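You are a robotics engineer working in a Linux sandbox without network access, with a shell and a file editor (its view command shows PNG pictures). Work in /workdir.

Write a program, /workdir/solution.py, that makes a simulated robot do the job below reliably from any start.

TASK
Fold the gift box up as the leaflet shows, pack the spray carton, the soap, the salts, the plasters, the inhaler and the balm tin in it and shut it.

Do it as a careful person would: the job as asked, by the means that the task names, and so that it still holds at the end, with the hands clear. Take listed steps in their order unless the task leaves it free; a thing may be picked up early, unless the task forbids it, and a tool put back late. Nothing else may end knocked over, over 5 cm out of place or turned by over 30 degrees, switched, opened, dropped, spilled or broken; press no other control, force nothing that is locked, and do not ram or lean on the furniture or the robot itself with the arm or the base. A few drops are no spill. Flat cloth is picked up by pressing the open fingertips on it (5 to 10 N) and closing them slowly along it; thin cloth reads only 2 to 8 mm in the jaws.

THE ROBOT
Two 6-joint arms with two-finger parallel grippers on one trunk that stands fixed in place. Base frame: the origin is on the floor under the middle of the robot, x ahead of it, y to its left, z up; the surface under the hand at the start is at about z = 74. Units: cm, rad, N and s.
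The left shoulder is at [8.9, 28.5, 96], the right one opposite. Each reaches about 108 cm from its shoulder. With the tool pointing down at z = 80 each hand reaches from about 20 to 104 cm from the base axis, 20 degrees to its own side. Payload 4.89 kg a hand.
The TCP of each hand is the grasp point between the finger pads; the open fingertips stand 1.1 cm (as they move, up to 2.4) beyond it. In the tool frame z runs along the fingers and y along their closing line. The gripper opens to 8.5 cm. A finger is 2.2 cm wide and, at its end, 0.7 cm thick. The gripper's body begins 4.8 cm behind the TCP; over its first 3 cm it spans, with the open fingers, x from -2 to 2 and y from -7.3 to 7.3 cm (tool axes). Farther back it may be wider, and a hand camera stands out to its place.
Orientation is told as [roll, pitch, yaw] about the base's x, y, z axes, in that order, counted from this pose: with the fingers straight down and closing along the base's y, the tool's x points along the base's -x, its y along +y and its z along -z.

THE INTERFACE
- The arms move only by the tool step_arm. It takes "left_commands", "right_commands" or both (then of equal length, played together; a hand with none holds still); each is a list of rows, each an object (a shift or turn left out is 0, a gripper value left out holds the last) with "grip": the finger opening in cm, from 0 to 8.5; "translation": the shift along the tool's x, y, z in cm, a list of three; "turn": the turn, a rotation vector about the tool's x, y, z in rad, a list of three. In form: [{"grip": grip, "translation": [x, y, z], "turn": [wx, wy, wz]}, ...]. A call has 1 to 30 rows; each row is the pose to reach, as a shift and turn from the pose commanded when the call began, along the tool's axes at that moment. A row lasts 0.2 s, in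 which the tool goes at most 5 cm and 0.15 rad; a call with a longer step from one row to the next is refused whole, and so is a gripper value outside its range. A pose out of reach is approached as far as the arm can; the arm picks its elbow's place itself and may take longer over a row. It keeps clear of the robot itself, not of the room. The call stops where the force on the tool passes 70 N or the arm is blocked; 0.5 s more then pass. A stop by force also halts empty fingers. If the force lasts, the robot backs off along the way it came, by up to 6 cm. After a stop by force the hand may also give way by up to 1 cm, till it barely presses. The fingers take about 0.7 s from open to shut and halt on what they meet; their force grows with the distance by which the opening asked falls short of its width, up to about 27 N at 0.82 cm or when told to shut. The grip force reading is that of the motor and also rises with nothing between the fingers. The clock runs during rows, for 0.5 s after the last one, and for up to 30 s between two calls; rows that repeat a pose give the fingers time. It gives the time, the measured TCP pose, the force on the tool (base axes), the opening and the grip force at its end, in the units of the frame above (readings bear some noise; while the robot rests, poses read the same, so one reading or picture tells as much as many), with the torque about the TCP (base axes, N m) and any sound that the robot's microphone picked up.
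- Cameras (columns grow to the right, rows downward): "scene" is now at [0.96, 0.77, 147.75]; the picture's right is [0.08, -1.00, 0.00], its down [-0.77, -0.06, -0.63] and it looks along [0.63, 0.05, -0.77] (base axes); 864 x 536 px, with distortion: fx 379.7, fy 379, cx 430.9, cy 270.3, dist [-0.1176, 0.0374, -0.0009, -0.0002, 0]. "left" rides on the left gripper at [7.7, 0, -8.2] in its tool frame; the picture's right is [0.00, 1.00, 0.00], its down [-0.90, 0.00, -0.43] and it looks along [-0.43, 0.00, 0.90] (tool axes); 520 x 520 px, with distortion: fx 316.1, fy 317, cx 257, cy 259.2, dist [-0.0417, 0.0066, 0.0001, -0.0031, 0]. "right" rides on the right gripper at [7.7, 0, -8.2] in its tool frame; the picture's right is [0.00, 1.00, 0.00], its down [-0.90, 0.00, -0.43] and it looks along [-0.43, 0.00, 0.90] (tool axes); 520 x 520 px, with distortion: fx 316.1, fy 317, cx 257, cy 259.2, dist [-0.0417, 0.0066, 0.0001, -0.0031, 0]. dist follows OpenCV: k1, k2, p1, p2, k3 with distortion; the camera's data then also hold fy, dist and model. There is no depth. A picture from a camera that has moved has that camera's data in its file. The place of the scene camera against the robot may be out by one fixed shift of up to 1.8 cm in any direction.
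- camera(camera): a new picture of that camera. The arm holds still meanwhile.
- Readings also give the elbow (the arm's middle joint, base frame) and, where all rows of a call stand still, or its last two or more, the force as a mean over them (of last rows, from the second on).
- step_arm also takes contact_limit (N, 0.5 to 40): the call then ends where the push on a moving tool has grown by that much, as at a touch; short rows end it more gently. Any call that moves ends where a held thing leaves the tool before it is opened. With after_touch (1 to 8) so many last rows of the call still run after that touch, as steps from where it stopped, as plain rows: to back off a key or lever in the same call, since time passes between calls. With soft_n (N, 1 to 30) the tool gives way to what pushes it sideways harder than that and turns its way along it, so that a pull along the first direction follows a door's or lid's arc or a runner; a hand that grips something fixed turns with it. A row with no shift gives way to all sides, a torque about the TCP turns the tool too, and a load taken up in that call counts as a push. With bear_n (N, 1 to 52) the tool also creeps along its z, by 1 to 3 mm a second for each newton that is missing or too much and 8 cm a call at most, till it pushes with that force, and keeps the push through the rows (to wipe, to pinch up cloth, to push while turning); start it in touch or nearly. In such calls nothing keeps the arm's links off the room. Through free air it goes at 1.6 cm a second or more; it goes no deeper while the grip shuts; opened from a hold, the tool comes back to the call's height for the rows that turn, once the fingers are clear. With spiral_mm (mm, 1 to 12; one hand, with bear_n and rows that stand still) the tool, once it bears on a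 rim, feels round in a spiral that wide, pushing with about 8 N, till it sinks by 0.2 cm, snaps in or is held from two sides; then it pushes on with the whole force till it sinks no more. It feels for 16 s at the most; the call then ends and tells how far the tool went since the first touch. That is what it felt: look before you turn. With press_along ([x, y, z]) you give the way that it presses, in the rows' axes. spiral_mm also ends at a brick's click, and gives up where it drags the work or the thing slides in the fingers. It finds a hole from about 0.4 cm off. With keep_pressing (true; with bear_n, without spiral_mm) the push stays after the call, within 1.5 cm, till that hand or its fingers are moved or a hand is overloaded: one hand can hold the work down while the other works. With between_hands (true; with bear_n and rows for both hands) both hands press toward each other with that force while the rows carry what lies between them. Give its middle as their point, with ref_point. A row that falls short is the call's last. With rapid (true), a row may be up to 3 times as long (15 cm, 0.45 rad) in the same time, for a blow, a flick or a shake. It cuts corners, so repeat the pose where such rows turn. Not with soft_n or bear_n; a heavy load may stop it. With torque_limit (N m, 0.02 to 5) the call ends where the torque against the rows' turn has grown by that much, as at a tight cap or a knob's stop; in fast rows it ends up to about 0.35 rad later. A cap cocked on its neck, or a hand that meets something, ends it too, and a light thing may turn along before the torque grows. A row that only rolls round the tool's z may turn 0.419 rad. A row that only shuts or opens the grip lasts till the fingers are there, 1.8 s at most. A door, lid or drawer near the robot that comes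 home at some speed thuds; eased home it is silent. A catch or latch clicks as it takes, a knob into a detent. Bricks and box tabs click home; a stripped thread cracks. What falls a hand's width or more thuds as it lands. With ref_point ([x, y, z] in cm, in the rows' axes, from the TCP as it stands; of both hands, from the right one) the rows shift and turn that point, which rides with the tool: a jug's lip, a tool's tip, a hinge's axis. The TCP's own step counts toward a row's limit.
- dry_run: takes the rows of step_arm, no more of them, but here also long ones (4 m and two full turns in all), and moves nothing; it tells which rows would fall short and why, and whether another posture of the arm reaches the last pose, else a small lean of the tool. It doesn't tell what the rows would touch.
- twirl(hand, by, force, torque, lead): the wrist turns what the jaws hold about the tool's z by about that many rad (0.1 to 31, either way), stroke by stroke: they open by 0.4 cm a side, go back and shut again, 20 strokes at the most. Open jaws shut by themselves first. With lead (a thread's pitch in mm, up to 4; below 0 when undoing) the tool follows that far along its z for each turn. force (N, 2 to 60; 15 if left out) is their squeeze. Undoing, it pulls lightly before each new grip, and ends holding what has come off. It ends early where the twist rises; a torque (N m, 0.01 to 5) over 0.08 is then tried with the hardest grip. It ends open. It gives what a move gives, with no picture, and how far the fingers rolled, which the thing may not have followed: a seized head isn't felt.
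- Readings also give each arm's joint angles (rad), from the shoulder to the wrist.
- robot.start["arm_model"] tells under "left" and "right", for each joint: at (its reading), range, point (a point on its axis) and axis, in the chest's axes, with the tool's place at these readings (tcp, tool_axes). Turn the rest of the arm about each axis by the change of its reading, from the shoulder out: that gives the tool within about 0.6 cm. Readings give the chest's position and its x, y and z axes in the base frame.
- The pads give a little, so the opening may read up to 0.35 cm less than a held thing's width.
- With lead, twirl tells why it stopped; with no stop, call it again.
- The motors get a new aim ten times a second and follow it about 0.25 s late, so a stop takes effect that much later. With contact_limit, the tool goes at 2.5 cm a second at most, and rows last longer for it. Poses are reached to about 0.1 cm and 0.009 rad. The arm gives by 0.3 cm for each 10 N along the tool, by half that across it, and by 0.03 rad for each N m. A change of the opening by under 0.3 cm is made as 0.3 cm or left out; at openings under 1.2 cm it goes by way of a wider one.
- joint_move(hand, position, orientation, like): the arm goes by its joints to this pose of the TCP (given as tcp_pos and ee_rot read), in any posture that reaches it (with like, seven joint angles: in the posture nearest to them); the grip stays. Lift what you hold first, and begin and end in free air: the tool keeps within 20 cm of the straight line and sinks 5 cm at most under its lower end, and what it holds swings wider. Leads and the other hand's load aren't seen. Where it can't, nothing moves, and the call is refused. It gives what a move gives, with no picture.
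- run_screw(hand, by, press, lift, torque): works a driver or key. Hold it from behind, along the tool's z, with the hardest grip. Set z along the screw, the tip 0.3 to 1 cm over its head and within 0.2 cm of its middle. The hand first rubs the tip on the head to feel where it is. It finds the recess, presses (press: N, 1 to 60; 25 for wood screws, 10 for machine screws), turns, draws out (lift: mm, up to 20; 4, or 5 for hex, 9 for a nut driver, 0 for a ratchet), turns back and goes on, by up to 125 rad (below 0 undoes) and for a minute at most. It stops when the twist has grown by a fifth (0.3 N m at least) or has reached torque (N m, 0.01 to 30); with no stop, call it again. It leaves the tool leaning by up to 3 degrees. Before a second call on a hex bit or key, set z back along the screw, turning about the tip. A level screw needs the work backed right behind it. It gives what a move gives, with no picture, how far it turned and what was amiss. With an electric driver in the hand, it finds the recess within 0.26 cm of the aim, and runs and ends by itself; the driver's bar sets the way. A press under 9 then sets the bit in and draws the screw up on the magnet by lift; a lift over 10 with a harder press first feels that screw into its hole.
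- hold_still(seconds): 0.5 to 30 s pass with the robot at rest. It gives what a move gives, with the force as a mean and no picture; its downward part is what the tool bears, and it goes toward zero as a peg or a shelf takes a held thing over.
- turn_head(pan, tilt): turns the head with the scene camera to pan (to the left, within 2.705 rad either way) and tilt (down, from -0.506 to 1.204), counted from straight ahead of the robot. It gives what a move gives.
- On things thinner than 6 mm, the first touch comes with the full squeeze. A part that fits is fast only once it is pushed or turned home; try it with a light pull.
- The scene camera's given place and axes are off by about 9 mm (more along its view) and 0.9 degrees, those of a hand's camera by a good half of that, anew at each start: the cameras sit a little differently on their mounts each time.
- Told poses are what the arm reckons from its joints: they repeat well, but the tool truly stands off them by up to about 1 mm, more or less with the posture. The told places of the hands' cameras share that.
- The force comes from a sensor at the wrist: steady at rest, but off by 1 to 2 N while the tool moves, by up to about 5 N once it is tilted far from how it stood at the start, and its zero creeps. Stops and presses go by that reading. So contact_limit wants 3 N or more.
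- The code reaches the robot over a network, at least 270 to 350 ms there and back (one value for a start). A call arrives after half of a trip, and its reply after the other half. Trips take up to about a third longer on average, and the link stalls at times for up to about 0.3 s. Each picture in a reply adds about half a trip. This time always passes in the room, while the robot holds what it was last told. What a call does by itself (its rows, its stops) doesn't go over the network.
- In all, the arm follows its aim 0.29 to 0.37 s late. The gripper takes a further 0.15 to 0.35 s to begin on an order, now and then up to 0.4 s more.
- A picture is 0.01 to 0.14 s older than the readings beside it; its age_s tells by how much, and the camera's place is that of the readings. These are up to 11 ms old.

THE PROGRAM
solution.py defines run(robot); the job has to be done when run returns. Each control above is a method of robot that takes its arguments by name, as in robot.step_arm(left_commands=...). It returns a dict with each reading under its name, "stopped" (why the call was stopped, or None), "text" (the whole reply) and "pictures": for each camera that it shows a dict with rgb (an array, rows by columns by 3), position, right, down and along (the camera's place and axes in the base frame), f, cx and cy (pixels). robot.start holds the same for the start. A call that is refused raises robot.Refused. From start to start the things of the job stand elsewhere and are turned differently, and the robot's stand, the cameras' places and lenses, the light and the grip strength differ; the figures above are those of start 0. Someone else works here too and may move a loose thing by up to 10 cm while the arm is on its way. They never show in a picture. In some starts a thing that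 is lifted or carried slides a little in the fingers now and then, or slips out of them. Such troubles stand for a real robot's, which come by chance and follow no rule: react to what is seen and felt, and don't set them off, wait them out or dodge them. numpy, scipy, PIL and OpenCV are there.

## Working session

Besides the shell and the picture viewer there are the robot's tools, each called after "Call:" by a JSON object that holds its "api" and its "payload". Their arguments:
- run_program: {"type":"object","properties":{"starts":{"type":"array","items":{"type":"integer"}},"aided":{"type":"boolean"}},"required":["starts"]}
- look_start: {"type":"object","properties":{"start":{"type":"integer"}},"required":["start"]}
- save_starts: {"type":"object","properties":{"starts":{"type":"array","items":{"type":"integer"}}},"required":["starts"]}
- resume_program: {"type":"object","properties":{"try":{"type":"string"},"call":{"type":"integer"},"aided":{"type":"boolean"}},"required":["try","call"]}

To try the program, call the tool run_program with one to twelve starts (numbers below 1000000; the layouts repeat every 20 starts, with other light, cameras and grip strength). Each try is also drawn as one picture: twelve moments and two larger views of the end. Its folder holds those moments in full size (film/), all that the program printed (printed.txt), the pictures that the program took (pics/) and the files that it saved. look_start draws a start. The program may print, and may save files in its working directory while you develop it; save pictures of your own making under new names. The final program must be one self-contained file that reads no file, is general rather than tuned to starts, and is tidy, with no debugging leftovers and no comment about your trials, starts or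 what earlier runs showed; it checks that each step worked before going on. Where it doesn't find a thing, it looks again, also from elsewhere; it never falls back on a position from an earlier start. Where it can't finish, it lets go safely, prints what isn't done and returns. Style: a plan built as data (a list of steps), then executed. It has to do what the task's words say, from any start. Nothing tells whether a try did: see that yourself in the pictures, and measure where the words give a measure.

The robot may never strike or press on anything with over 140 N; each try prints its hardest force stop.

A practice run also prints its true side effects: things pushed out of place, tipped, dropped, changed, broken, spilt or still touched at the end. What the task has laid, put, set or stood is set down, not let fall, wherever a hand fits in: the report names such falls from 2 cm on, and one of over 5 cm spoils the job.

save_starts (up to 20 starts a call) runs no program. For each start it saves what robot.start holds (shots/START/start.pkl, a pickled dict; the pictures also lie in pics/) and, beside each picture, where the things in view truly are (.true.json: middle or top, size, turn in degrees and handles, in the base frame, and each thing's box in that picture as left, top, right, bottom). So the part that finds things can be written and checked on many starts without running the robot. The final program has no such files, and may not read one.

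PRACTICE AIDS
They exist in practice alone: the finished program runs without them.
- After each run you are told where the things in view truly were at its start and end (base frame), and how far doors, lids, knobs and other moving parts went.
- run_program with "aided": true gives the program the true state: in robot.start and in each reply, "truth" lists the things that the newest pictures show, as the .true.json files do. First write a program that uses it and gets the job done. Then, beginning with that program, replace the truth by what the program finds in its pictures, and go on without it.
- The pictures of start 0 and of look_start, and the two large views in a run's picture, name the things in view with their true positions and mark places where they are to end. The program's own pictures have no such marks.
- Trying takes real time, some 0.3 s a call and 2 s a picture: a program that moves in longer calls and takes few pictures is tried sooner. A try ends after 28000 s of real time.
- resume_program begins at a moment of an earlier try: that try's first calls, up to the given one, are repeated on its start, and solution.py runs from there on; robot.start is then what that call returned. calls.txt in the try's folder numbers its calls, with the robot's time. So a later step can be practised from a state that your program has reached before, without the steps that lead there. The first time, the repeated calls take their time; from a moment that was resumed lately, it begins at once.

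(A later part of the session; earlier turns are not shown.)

Call:
{"api": "run_program", "payload": {"starts": [1,2,3,5,6,8], "aided": true}}

```text
start 1: the program ran to its end; ended at 1085 s after 435 calls; force stops 0; side effects: none; picture: runs/044_start1/film.png
truly, at the start (base frame, cm): gift box middle [59.9, -1.2, 74.1], turned -163.0 degrees; spray carton middle [58.0, 36.4, 75.6], turned -109.0 degrees; gift box inside top [59.9, -1.3, 74.3], turned -163.0 degrees; soap middle [87.4, 26.8, 75.0], turned -142.0 degrees; salts middle [48.0, -22.1, 75.1], turned 57.0 degrees; plasters middle [83.4, -31.8, 74.8], turned -126.0 degrees; inhaler middle [59.5, -36.6, 75.1], turned 45.0 degrees; balm tin middle [91.9, 35.0, 74.9], turned -91.0 degrees; gift box lid middle [65.3, -19.0, 74.1], turned to -0.0 degrees (shut 90.0, open 0.0); gift box right lid wing middle [54.9, -22.5, 74.1], turned to 0.0 degrees (shut 90.0, open 0.0); gift box back wall middle [62.7, -10.3, 74.1], turned to -0.0 degrees (shut 90.0, open 0.0); gift box lid flap middle [67.9, -27.2, 74.1], turned to 0.0 degrees (shut 90.0, open 0.0); gift box inner wall middle [55.5, 13.2, 74.1], turned to -0.0 degrees (shut 90.0, open 0.0); gift box right back ear middle [51.2, -13.8, 74.1], turned to 0.0 degrees (shut 90.0, open 0.0); gift box wall top middle [56.3, 10.6, 74.1], turned to -0.0 degrees (shut 90.0, open 0.0); gift box front wall middle [57.1, 8.0, 74.1], turned to -0.0 degrees (shut 90.0, open 0.0)
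truly, at the end (base frame, cm): gift box middle [60.0, -2.3, 74.1], turned -170.0 degrees; gift box inside top [60.0, -2.4, 74.3], turned -170.0 degrees; yellow sample bottle middle [55.6, -50.0, 77.5], turned -105.0 degrees; purple sample bottle middle [66.6, -49.0, 77.5], turned -78.0 degrees; red sample bottle middle [60.6, -57.0, 77.5], turned -87.0 degrees; gift box wall top middle [58.9, 4.5, 79.0], turned to 81.1 degrees (shut 90.0, open 0.0); gift box right back ear middle [54.3, -10.2, 76.6], turned to 89.6 degrees (shut 90.0, open 0.0); gift box front wall middle [58.8, 4.8, 76.6], turned to 89.5 degrees (shut 90.0, open 0.0); blue sample bottle middle [54.6, -64.0, 77.5], turned -69.0 degrees; gift box inner wall middle [58.9, 4.1, 76.7], turned to 98.0 degrees (shut 90.0, open 0.0); gift box back wall middle [61.2, -9.4, 76.6], turned to 87.6 degrees (shut 90.0, open 0.0); green sample bottle middle [72.6, -58.0, 77.5], turned -96.0 degrees; gift box lid flap middle [59.0, 3.7, 76.3], turned to 84.3 degrees (shut 90.0, open 0.0); gift box right lid wing middle [51.1, -4.3, 76.8], turned to 91.6 degrees (shut 90.0, open 0.0); gift box lid middle [60.1, -3.0, 78.6], turned to 95.3 degrees (shut 90.0, open 0.0); gift box right side middle [50.5, -3.9, 76.6], turned to 89.7 degrees (shut 90.0, open 0.0)
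truly, parts that move: gift box lid turns from 90 (shut) to 0 (open) degrees: -0 at the start, -0.1 to 95.3 on the way, 95.3 at the end; gift box right lid wing turns from 90 (shut) to 0 (open) degrees: 0 at the start, 0 to 167.5 on the way, 91.6 at the end; gift box back wall turns from 90 (shut) to 0 (open) degrees: -0 at the start, -0.2 to 87.9 on the way, 87.6 at the end; gift box lid flap turns from 90 (shut) to 0 (open) degrees: 0 at the start, 0 to 100.9 on the way, 84.3 at the end; gift box inner wall turns from 90 (shut) to 0 (open) degrees: -0 at the start, -0 to 109.2 on the way, 98 at the end; gift box right back ear turns from 90 (shut) to 0 (open) degrees: 0 at the start, -26.9 to 146.2 on the way, 89.6 at the end; gift box wall top turns from 90 (shut) to 0 (open) degrees: -0 at the start, -0 to 98.3 on the way, 81.1 at the end; gift box front wall turns from 90 (shut) to 0 (open) degrees: -0 at the start, -0.1 to 90.7 on the way, 89.5 at the end
fold the far side up: the finger has slipped off the far side
fold the far front ear in: the far front ear has sprung back too far

start 2: the program ran to its end; ended at 887 s after 375 calls; force stops 0; side effects: none; picture: runs/044_start2/film.png
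truly, at the start (base frame, cm): gift box middle [46.7, -12.5, 74.1], turned 8.0 degrees; spray carton middle [40.3, 25.5, 75.6], turned -11.0 degrees; gift box inside top [46.7, -12.4, 74.3], turned 8.0 degrees; soap middle [39.4, 40.3, 75.0], turned -84.0 degrees; salts middle [61.8, 2.2, 75.1], turned 83.0 degrees; plasters middle [42.9, -36.3, 74.8], turned 16.0 degrees; inhaler middle [60.0, -40.9, 75.1], turned 116.0 degrees; balm tin middle [58.0, 33.3, 74.9], turned -60.0 degrees; gift box right front ear middle [60.0, -20.6, 74.1], turned to -0.0 degrees (shut 90.0, open 0.0); gift box inner wall middle [48.7, -27.4, 74.1], turned to 0.0 degrees (shut 90.0, open 0.0); gift box wall top middle [48.4, -24.8, 74.1], turned to -0.0 degrees (shut 90.0, open 0.0); gift box lid flap middle [43.1, 14.4, 74.1], turned to 0.0 degrees (shut 90.0, open 0.0); gift box right side middle [58.7, -10.9, 74.1], turned to 0.0 degrees (shut 90.0, open 0.0); gift box front wall middle [48.0, -22.0, 74.1], turned to -0.0 degrees (shut 90.0, open 0.0); gift box right lid wing middle [55.1, 7.7, 74.1], turned to 0.0 degrees (shut 90.0, open 0.0); box leaflet middle [75.8, -1.5, 87.3], turned -88.0 degrees
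truly, at the end (base frame, cm): gift box middle [46.8, -11.0, 74.1], turned -3.0 degrees; spray carton middle [40.3, 25.5, 75.6], turned -11.0 degrees; gift box inside top [46.8, -10.9, 74.3], turned -3.0 degrees; soap middle [45.8, -11.3, 75.3], turned -2.0 degrees; salts middle [61.8, 2.2, 75.1], turned 83.0 degrees; plasters middle [51.8, -12.7, 75.1], turned -3.0 degrees; inhaler middle [44.4, -15.0, 75.4], turned 178.0 degrees; balm tin middle [40.7, -11.2, 75.2], turned -63.0 degrees; gift box right lid wing middle [56.7, 3.7, 82.9], turned to 91.0 degrees (shut 90.0, open 0.0); box leaflet middle [75.8, -1.5, 87.3], turned -88.0 degrees; gift box right back ear middle [54.1, -4.5, 76.6], turned to 88.1 degrees (shut 90.0, open 0.0); gift box lid middle [47.6, 5.1, 81.3], turned to 0.4 degrees (shut 90.0, open 0.0); gift box lid flap middle [47.8, 10.2, 87.4], turned to 52.2 degrees (shut 90.0, open 0.0); gift box right side middle [56.5, -11.5, 76.6], turned to 88.8 degrees (shut 90.0, open 0.0); gift box back wall middle [47.3, -2.0, 75.6], turned to 38.2 degrees (shut 90.0, open 0.0); yellow sample bottle middle [40.6, -50.0, 77.5], turned -105.0 degrees
truly, parts that move: gift box right front ear turns from 90 (shut) to 0 (open) degrees: -0 at the start, -17.3 to 145.9 on the way, 89.6 at the end; gift box inner wall turns from 90 (shut) to 0 (open) degrees: 0 at the start, 0 to 110.6 on the way, 97.7 at the end; gift box wall top turns from 90 (shut) to 0 (open) degrees: -0 at the start, -0 to 98.3 on the way, 81.3 at the end; gift box lid flap turns from 90 (shut) to 0 (open) degrees: 0 at the start, 0 to 97.6 on the way, 52.2 at the end; gift box right side turns from 90 (shut) to 0 (open) degrees: 0 at the start, 0 to 142.2 on the way, 88.8 at the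 end; gift box front wall turns from 90 (shut) to 0 (open) degrees: -0 at the start, -0.1 to 90.7 on the way, 89.5 at the end; gift box right lid wing turns from 90 (shut) to 0 (open) degrees: 0 at the start, 0 to 166.5 on the way, 91 at the end; gift box lid turns from 90 (shut) to 0 (open) degrees: 0 at the start, -0.2 to 10.3 on the way, 0.4 at the end
fold the near front ear in: the near front ear has sprung back too far
pack the salts: there is no room for the fingers round the salts
pack the salts: there is no room for the fingers round the salts
pack the salts: there is no room for the fingers round the salts
pack the salts: there is no room for the fingers round the salts
pack the salts: there is no room for the fingers round the salts
Not done: pack the salts; pack the spray carton; shut the lid

start 3: the program ran to its end; ended at 973 s after 400 calls; force stops 0; side effects: none; picture: runs/044_start3/film.png
truly, at the start (base frame, cm): gift box middle [51.9, -7.5, 74.1], turned 11.0 degrees; spray carton middle [49.6, 38.5, 75.6], turned 45.0 degrees; gift box inside top [51.9, -7.3, 74.3], turned 11.0 degrees; soap middle [61.7, 22.3, 75.0], turned -53.0 degrees; salts middle [58.3, -38.6, 75.1], turned 76.0 degrees; plasters middle [72.2, -27.5, 74.8], turned -103.0 degrees; inhaler middle [51.6, -34.2, 75.1], turned -84.0 degrees; balm tin middle [65.1, 14.6, 74.9], turned 8.0 degrees; purple sample bottle middle [56.6, -49.0, 77.5], turned -78.0 degrees; gift box inner wall middle [54.8, -22.2, 74.1], turned to 0.0 degrees (shut 90.0, open 0.0); yellow sample bottle middle [45.6, -50.0, 77.5], turned -105.0 degrees; gift box wall top middle [54.3, -19.6, 74.1], turned to -0.0 degrees (shut 90.0, open 0.0); green sample bottle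 middle [62.6, -58.0, 77.5], turned -96.0 degrees; gift box right lid wing middle [59.0, 13.2, 74.1], turned to 0.0 degrees (shut 90.0, open 0.0); red sample bottle middle [50.6, -57.0, 77.5], turned -87.0 degrees; gift box front wall middle [53.7, -16.9, 74.1], turned to -0.0 degrees (shut 90.0, open 0.0)
truly, at the end (base frame, cm): gift box middle [52.0, -5.9, 74.1], turned 1.0 degrees; spray carton middle [50.4, -2.2, 75.9], turned 1.0 degrees; gift box inside top [52.0, -5.7, 74.3], turned 1.0 degrees; soap middle [50.8, -6.3, 75.3], turned 1.0 degrees; salts middle [56.4, -2.6, 75.4], turned 91.0 degrees; plasters middle [57.1, -7.3, 75.1], turned -179.0 degrees; inhaler middle [49.7, -10.0, 75.4], turned 1.0 degrees; balm tin middle [46.0, -6.5, 75.2], turned 10.0 degrees; yellow sample bottle middle [45.6, -50.0, 77.5], turned -105.0 degrees; purple sample bottle middle [56.6, -49.0, 77.5], turned -78.0 degrees; red sample bottle middle [50.6, -57.0, 77.5], turned -87.0 degrees; blue sample bottle middle [44.6, -64.0, 77.5], turned -69.0 degrees; green sample bottle middle [62.6, -58.0, 77.5], turned -96.0 degrees; gift box wall top middle [52.2, -12.7, 79.0], turned to 81.4 degrees (shut 90.0, open 0.0); gift box left front ear middle [45.4, -12.8, 76.6], turned to 89.6 degrees (shut 90.0, open 0.0); gift box front wall middle [52.2, -13.1, 76.6], turned to 89.5 degrees (shut 90.0, open 0.0)
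truly, parts that move: gift box inner wall turns from 90 (shut) to 0 (open) degrees: 0 at the start, 0 to 110.1 on the way, 97.7 at the end; gift box wall top turns from 90 (shut) to 0 (open) degrees: -0 at the start, -0 to 98.3 on the way, 81.4 at the end; gift box right lid wing turns from 90 (shut) to 0 (open) degrees: 0 at the start, 0 to 170.1 on the way, 92 at the end; gift box front wall turns from 90 (shut) to 0 (open) degrees: -0 at the start, -0.1 to 90.7 on the way, 89.5 at the end; gift box lid turns from 90 (shut) to 0 (open) degrees: 0 at the start, -0.2 to 95.3 on the way, 95.3 at the end; gift box back wall turns from 90 (shut) to 0 (open) degrees: -0 at the start, -0.2 to 87.7 on the way, 87.6 at the end; gift box lid flap turns from 90 (shut) to 0 (open) degrees: 0 at the start, 0 to 99 on the way, 84.4 at the end; gift box left lid wing turns from 90 (shut) to 0 (open) degrees: 0 at the start, 0 to 168.2 on the way, 90.9 at the end
fold the near front ear in: the near front ear has sprung back too far

start 5: the program ran to its end; ended at 914 s after 389 calls; force stops 0; side effects: none; picture: runs/044_start5/film.png
truly, at the start (base frame, cm): gift box middle [64.8, -3.0, 74.1], turned 170.0 degrees; spray carton middle [57.2, 33.1, 75.6], turned 106.0 degrees; gift box inside top [64.8, -3.2, 74.3], turned 170.0 degrees; soap middle [56.9, 23.4, 75.0], turned -94.0 degrees; salts middle [44.5, -30.9, 75.1], turned 113.0 degrees; plasters middle [61.5, -39.5, 74.8], turned 21.0 degrees; inhaler middle [46.9, -39.6, 75.1], turned 39.0 degrees; balm tin middle [81.8, 23.7, 74.9], turned -6.0 degrees; gift box lid flap middle [60.2, -29.9, 74.1], turned to 0.0 degrees (shut 90.0, open 0.0); gift box right front ear middle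 [54.6, 8.6, 74.1], turned to -0.0 degrees (shut 90.0, open 0.0); gift box inner wall middle [67.3, 11.8, 74.1], turned to -0.0 degrees (shut 90.0, open 0.0); gift box lid middle [61.6, -21.4, 74.1], turned to -0.0 degrees (shut 90.0, open 0.0); gift box left lid wing middle [72.4, -23.5, 74.1], turned to 0.0 degrees (shut 90.0, open 0.0); purple sample bottle middle [61.6, -59.0, 77.5], turned -78.0 degrees; gift box wall top middle [66.9, 9.1, 74.1], turned to -0.0 degrees (shut 90.0, open 0.0); gift box front wall middle [66.4, 6.4, 74.1], turned to -0.0 degrees (shut 90.0, open 0.0)
truly, at the end (base frame, cm): gift box middle [63.0, -1.8, 74.1], turned 172.0 degrees; gift box inside top [63.0, -1.9, 74.3], turned 172.0 degrees; wooden tray middle [60.0, 51.8, 75.5], turned -90.0 degrees; purple sample bottle middle [61.6, -59.0, 77.5], turned -78.0 degrees; yellow sample bottle middle [50.6, -60.0, 77.5], turned -105.0 degrees; gift box wall top middle [64.0, 5.0, 79.0], turned to 82.2 degrees (shut 90.0, open 0.0); gift box right front ear middle [57.4, 6.0, 76.6], turned to 89.6 degrees (shut 90.0, open 0.0); gift box back wall middle [62.0, -8.9, 76.6], turned to 87.5 degrees (shut 90.0, open 0.0); gift box front wall middle [64.1, 5.3, 76.6], turned to 89.5 degrees (shut 90.0, open 0.0); gift box inner wall middle [64.0, 4.7, 76.7], turned to 98.3 degrees (shut 90.0, open 0.0); gift box lid flap middle [63.9, 4.2, 76.5], turned to 83.3 degrees (shut 90.0, open 0.0); red sample bottle middle [55.6, -67.0, 77.5], turned -87.0 degrees; gift box right side middle [53.5, -0.3, 76.6], turned to 89.6 degrees (shut 90.0, open 0.0); gift box lid middle [62.9, -2.5, 78.7], turned to 94.8 degrees (shut 90.0, open 0.0); box leaflet middle [88.8, -17.9, 87.3], turned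 -94.0 degrees; gift box right lid wing middle [53.9, -0.9, 76.9], turned to 90.9 degrees (shut 90.0, open 0.0)
truly, parts that move: gift box lid flap turns from 90 (shut) to 0 (open) degrees: 0 at the start, 0 to 100.7 on the way, 83.3 at the end; gift box right front ear turns from 90 (shut) to 0 (open) degrees: -0 at the start, -25.6 to 142.6 on the way, 89.6 at the end; gift box inner wall turns from 90 (shut) to 0 (open) degrees: -0 at the start, -0 to 101.4 on the way, 98.3 at the end; gift box lid turns from 90 (shut) to 0 (open) degrees: -0 at the start, -0.2 to 94.8 on the way, 94.8 at the end; gift box left lid wing turns from 90 (shut) to 0 (open) degrees: 0 at the start, 0 to 170.5 on the way, 92.4 at the end; gift box wall top turns from 90 (shut) to 0 (open) degrees: -0 at the start, -0 to 98.2 on the way, 82.2 at the end; gift box front wall turns from 90 (shut) to 0 (open) degrees: -0 at the start, -0.1 to 90.8 on the way, 89.5 at the end; gift box left front ear turns from 90 (shut) to 0 (open) degrees: -0 at the start, -14.9 to 146.3 on the way, 89.6 at the end

start 6: the program ran to its end; ended at 963 s after 413 calls; force stops 0; side effects: none; picture: runs/044_start6/film.png
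truly, at the start (base frame, cm): gift box middle [60.3, -9.1, 74.1], turned 151.0 degrees; spray carton middle [65.4, 33.2, 75.6], turned 174.0 degrees; gift box inside top [60.2, -9.2, 74.3], turned 151.0 degrees; soap middle [58.2, 14.8, 75.0], turned 168.0 degrees; salts middle [72.3, -42.3, 75.1], turned 21.0 degrees; plasters middle [77.2, -35.2, 74.8], turned 91.0 degrees; inhaler middle [57.8, -42.1, 75.1], turned 59.0 degrees; balm tin middle [50.6, 29.9, 74.9], turned 40.0 degrees; gift box left lid wing middle [60.8, -30.9, 74.1], turned to 0.0 degrees (shut 90.0, open 0.0); gift box left back ear middle [66.2, -23.2, 74.1], turned to 0.0 degrees (shut 90.0, open 0.0); gift box lid middle [51.3, -25.4, 74.1], turned to -0.0 degrees (shut 90.0, open 0.0); gift box lid flap middle [47.1, -32.9, 74.1], turned to 0.0 degrees (shut 90.0, open 0.0); gift box back wall middle [55.7, -17.4, 74.1], turned to -0.0 degrees (shut 90.0, open 0.0); gift box right front ear middle [54.5, 5.3, 74.1], turned to -0.0 degrees (shut 90.0, open 0.0); purple sample bottle middle [66.6, -54.0, 77.5], turned -78.0 degrees; gift box left side middle [70.9, -14.9, 74.1], turned to 0.0 degrees (shut 90.0, open 0.0)
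truly, at the end (base frame, cm): gift box middle [60.8, -9.4, 74.1], turned 152.0 degrees; spray carton middle [65.4, 33.2, 75.6], turned 174.0 degrees; gift box inside top [60.8, -9.6, 74.3], turned 152.0 degrees; soap middle [59.7, -8.6, 75.3], turned 153.0 degrees; salts middle [72.3, -42.3, 75.1], turned 21.0 degrees; plasters middle [77.2, -35.2, 74.8], turned 91.0 degrees; inhaler middle [76.7, -51.9, 75.1], turned 90.0 degrees; balm tin middle [55.6, -6.4, 75.2], turned 13.0 degrees; purple sample bottle middle [66.6, -54.0, 77.5], turned -78.0 degrees; green sample bottle middle [72.6, -63.0, 77.5], turned -96.0 degrees; red sample bottle middle [60.6, -62.0, 77.5], turned -87.0 degrees; yellow sample bottle middle [55.6, -55.0, 77.5], turned -105.0 degrees; gift box left lid wing middle [61.8, -27.2, 82.9], turned to 92.2 degrees (shut 90.0, open 0.0); gift box right front ear middle [58.0, -0.2, 76.6], turned to 89.6 degrees (shut 90.0, open 0.0); gift box wall top middle [64.0, -3.4, 79.0], turned to 81.2 degrees (shut 90.0, open 0.0); gift box lid flap middle [50.9, -28.3, 87.4], turned to 51.5 degrees (shut 90.0, open 0.0)
truly, parts that move: gift box left lid wing turns from 90 (shut) to 0 (open) degrees: 0 at the start, 0 to 168.9 on the way, 92.2 at the end; gift box left back ear turns from 90 (shut) to 0 (open) degrees: 0 at the start, -14.7 to 146.9 on the way, 87.6 at the end; gift box lid turns from 90 (shut) to 0 (open) degrees: -0 at the start, -0.2 to 10.1 on the way, 0.3 at the end; gift box lid flap turns from 90 (shut) to 0 (open) degrees: 0 at the start, 0 to 96.4 on the way, 51.5 at the end; gift box back wall turns from 90 (shut) to 0 (open) degrees: -0 at the start, -0.2 to 38.2 on the way, 38.2 at the end; gift box right front ear turns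 from 90 (shut) to 0 (open) degrees: -0 at the start, -20.3 to 143.5 on the way, 89.6 at the end; gift box left side turns from 90 (shut) to 0 (open) degrees: 0 at the start, 0 to 141.6 on the way, 88.8 at the end; gift box front wall turns from 90 (shut) to 0 (open) degrees: -0 at the start, -0.1 to 90.7 on the way, 89.5 at the end
pack the inhaler: the box is not where it should be
pack the inhaler: the box is not where it should be
pack the inhaler: the box is not where it should be
pack the inhaler: the box is not where it should be
pack the inhaler: the box is not where it should be
Not done: pack the inhaler; pack the plasters; pack the salts; pack the spray carton; shut the lid

start 8: the program ran to its end; ended at 949 s after 383 calls; force stops 0; side effects: none; picture: runs/044_start8/film.png
truly, at the start (base frame, cm): gift box middle [57.0, 8.4, 74.1], turned 163.0 degrees; spray carton middle [60.6, 39.7, 75.6], turned 19.0 degrees; gift box inside top [57.0, 8.3, 74.3], turned 163.0 degrees; soap middle [48.0, 35.1, 75.0], turned -164.0 degrees; salts middle [60.9, -30.3, 75.1], turned 82.0 degrees; plasters middle [73.4, -22.0, 74.8], turned -114.0 degrees; inhaler middle [83.6, -34.1, 75.1], turned 72.0 degrees; balm tin middle [70.6, 30.1, 74.9], turned -65.0 degrees; gift box inner wall middle [61.3, 22.8, 74.1], turned to -0.0 degrees (shut 90.0, open 0.0); gift box left lid wing middle [62.2, -12.8, 74.1], turned to 0.0 degrees (shut 90.0, open 0.0); wooden tray middle [60.0, 61.8, 75.5], turned -90.0 degrees; gift box wall top middle [60.6, 20.2, 74.1], turned to -0.0 degrees (shut 90.0, open 0.0); gift box lid flap middle [49.2, -17.6, 74.1], turned to 0.0 degrees (shut 90.0, open 0.0); gift box front wall middle [59.8,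 17.6, 74.1], turned to -0.0 degrees (shut 90.0, open 0.0); gift box lid middle [51.7, -9.4, 74.1], turned to -0.0 degrees (shut 90.0, open 0.0); gift box left back ear middle [65.9, -4.1, 74.1], turned to 0.0 degrees (shut 90.0, open 0.0)
truly, at the end (base frame, cm): gift box middle [57.5, 8.1, 74.1], turned 165.0 degrees; gift box inside top [57.5, 7.9, 74.3], turned 165.0 degrees; yellow sample bottle middle [50.6, -50.0, 77.5], turned -105.0 degrees; purple sample bottle middle [61.6, -49.0, 77.5], turned -78.0 degrees; wooden tray middle [60.0, 61.8, 75.5], turned -90.0 degrees; gift box wall top middle [59.4, 14.7, 79.0], turned to 81.0 degrees (shut 90.0, open 0.0); gift box back wall middle [55.6, 1.1, 76.6], turned to 87.5 degrees (shut 90.0, open 0.0); gift box front wall middle [59.5, 15.0, 76.6], turned to 89.5 degrees (shut 90.0, open 0.0); gift box inner wall middle [59.3, 14.3, 76.7], turned to 98.0 degrees (shut 90.0, open 0.0); gift box lid flap middle [59.1, 13.9, 76.3], turned to 84.4 degrees (shut 90.0, open 0.0); red sample bottle middle [55.6, -57.0, 77.5], turned -87.0 degrees; gift box right side middle [48.2, 10.6, 76.6], turned to 89.7 degrees (shut 90.0, open 0.0); gift box right lid wing middle [48.6, 10.0, 76.8], turned to 90.6 degrees (shut 90.0, open 0.0); gift box lid middle [57.4, 7.4, 78.6], turned to 95.3 degrees (shut 90.0, open 0.0); gift box left lid wing middle [66.2, 5.1, 76.8], turned to 92.6 degrees (shut 90.0, open 0.0); gift box left side middle [66.9, 5.5, 76.6], turned to 89.7 degrees (shut 90.0, open 0.0)
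truly, parts that move: gift box inner wall turns from 90 (shut) to 0 (open) degrees: -0 at the start, -0 to 110.1 on the way, 98 at the end; gift box left lid wing turns from 90 (shut) to 0 (open) degrees: 0 at the start, 0 to 170.4 on the way, 92.6 at the end; gift box wall top turns from 90 (shut) to 0 (open) degrees: -0 at the start, -0 to 98.4 on the way, 81 at the end; gift box lid flap turns from 90 (shut) to 0 (open) degrees: 0 at the start, 0 to 98.4 on the way, 84.4 at the end; gift box front wall turns from 90 (shut) to 0 (open) degrees: -0 at the start, -0.1 to 90.7 on the way, 89.5 at the end; gift box lid turns from 90 (shut) to 0 (open) degrees: -0 at the start, -0.2 to 95.3 on the way, 95.3 at the end; gift box left back ear turns from 90 (shut) to 0 (open) degrees: 0 at the start, -20.8 to 145.7 on the way, 89.7 at the end; gift box back wall turns from 90 (shut) to 0 (open) degrees: -0 at the start, -0.2 to 87.6 on the way, 87.5 at the end
pack the spray carton: the fingers have not closed on the middle of the spray carton
```

```bash
cd /workdir/dev; ./sm 6
```

```text
== 044_start1
  table 73.95 err 0.08 -0.14 0.2  [
  4@72 !! fold the far side up: the finger has slipped off the far side lift 14/1@-0.1 14/-1@0.5 13/-2@1.3 0/-0@2.1
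  8@143 !! fold the far front ear in: the far front ear has sprung back too far lift 16/1@-0.1 14/0@0.4 12/0@1.3 12/2@2.2 12/5@3.0 8/5@3.0 7/3@2.9 5/2@2.8 5/1@2.7 4/2@2.5
  angles 87 3 5 86 88 87 86 60 88 86 87 50 93 91 53 38 89 90 73 | last 24@409
== 044_start2
  table 73.95 err 0.07 -0.15 0.2  [
  7@77 pic 92 ok 101 3 err 0.07 -0.16 0.4 nfe 0/55 | nfe=0
  7@77 !! fold the near front ear in: the near front ear has sprung back too far lift 13/-0@-0.1 14/-1@0.4 12/-2@1.3 14/2@2.2 13/5@3.1 13/6@3.2
  7@77 pic 99 ok 147 12 err 0.08 -0.20 0.3 nfe 0/55
  7@77 pic 103 ok 98 11 err 0.14 -0.14 0.2 nfe -1/55
  22@324 !! pack the salts: there is no room for the fingers round the salts 
  22@324 !! pack the salts: there is no room for the fingers round the salts 
  22@324 !! pack the salts: there is no room for the fingers round the salts 
  22@324 !! pack the salts: there is no room for the fingers round the salts 
  22@324 !! pack the salts: there is no room for the fingers round the salts 
  22@324 !! Not done: pack the salts; pack the spray carton; shut the lid 
  angles 85 85 87 87 0 89 88 85 87 50 91 92 51 38 | last 22@324
== 044_start3
  table 73.98 err -0.05 -0.03 0.2  
  7@90 pic 105 ok 91 14 err -0.02 -0.08 0.6 nfe -1/55 | nfe=-1
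  7@90 !! fold the near front ear in: the near front ear has sprung back too far lift 16/2@0.0 17/-0@0.5 13/-1@1.3 14/3@2.3 12/6@3.2
  7@90 pic 112 ok 164 12 err 0.01 -0.08 0.1 nfe -1/55
  7@90 pic 116 ok 99 13 err 0.03 -0.12 -0.0 nfe -1/55
  22@340 seat 351 salts 0.27 [ 0.07 -0.01  0.69] tilt 0
  angles 83 87 87 89 -1 88 87 87 85 50 93 93 52 37 89 91 72 | last 24@373
== 044_start5
  table 73.97 err 0.12 0.07 -0.0  [
  angles 86 84 89 87 86 89 84 86 50 93 91 52 37 89 91 72 | last 24@363
== 044_start6
  table 73.99 err 0.06 -0.05 -0.1  
  18@245 seat 253 soap 0.00 [ 0.5   0.04 -0.02] tilt 0
  18@245 seat 256 soap 0.23 [ 0.54 -0.   -0.05] tilt 1
  18@245 placed 261 soap True 0.83 0.11 [-0.44  0.    0.01] tilt 0
  20@277 pic 289 LOST 62 25 err 0.27 0.11 0.2 wt 86/81 nfe 86/90
  20@277 pic 292 LOST 31 78 err 0.30 -0.64 1.0 wt 86/81 nfe 86/90
  20@277 pic 295 LOST 31 77 err 0.30 -0.64 1.0 wt 86/81 nfe 86/90
  20@277 !! pack the inhaler: the box is not where it should be 
  20@277 pic 316 LOST 31 79 err 0.30 -0.64 1.0 wt 86/81 nfe 86/90
  20@277 pic 319 LOST 31 78 err 0.30 -0.64 1.0 wt 86/81 nfe 86/90
  20@277 pic 322 LOST 30 75 err 0.30 -0.64 1.0 wt 86/81 nfe 86/90
  20@277 !! pack the inhaler: the box is not where it should be 
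  20@277 pic 343 LOST 31 82 err 0.30 -0.64 1.0 wt 86/81 nfe 86/90
  20@277 pic 346 LOST 31 81 err 0.30 -0.64 1.0 wt 86/81 nfe 86/90
  20@277 pic 349 LOST 31 80 err 0.30 -0.64 1.0 wt 86/81 nfe 86/90
  20@277 !! pack the inhaler: the box is not where it should be 
  20@277 pic 370 LOST 31 79 err 0.30 -0.64 1.0 wt 86/81 nfe 86/90
  20@277 pic 373 LOST 32 79 err 0.30 -0.64 1.0 wt 86/81 nfe 86/90
  20@277 pic 376 LOST 31 77 err 0.30 -0.64 1.0 wt 86/81 nfe 86/90
  20@277 !! pack the inhaler: the box is not where it should be 
  20@277 pic 397 LOST 30 84 err 0.30 -0.64 1.0 wt 86/81 nfe 86/90
  20@277 pic 400 LOST 29 78 err 0.30 -0.64 1.0 wt 86/81 nfe 86/90
  20@277 pic 403 LOST 31 76 err 0.30 -0.64 1.0 wt 86/81 nfe 86/90
  20@277 !! pack the inhaler: the box is not where it should be 
  20@277 !! Not done: pack the inhaler; pack the plasters; pack the salts; pack the spray carton; shut the lid 
  angles 86 85 88 86 88 90 84 85 51 92 93 51 38 | last 20@277
== 044_start8
  table 74.03 err 0.15 0.10 0.0  [-
  20@278 placed 295 inhal True 0.26 0.00 [-0.03 -0.05 -0.03] tilt 0
  23@328 !! pack the spray carton: the fingers have not closed on the middle of the spray carton 
  23@328 pic 352 ok 77 11 err 0.40 0.24 0.0 wt 87/81
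  23@328 seat 352 spray 0.01 [0.14 0.02 0.44] tilt 0
  angles 84 86 88 87 88 90 86 84 50 93 92 51 37 89 91 86 | last 24@357
```

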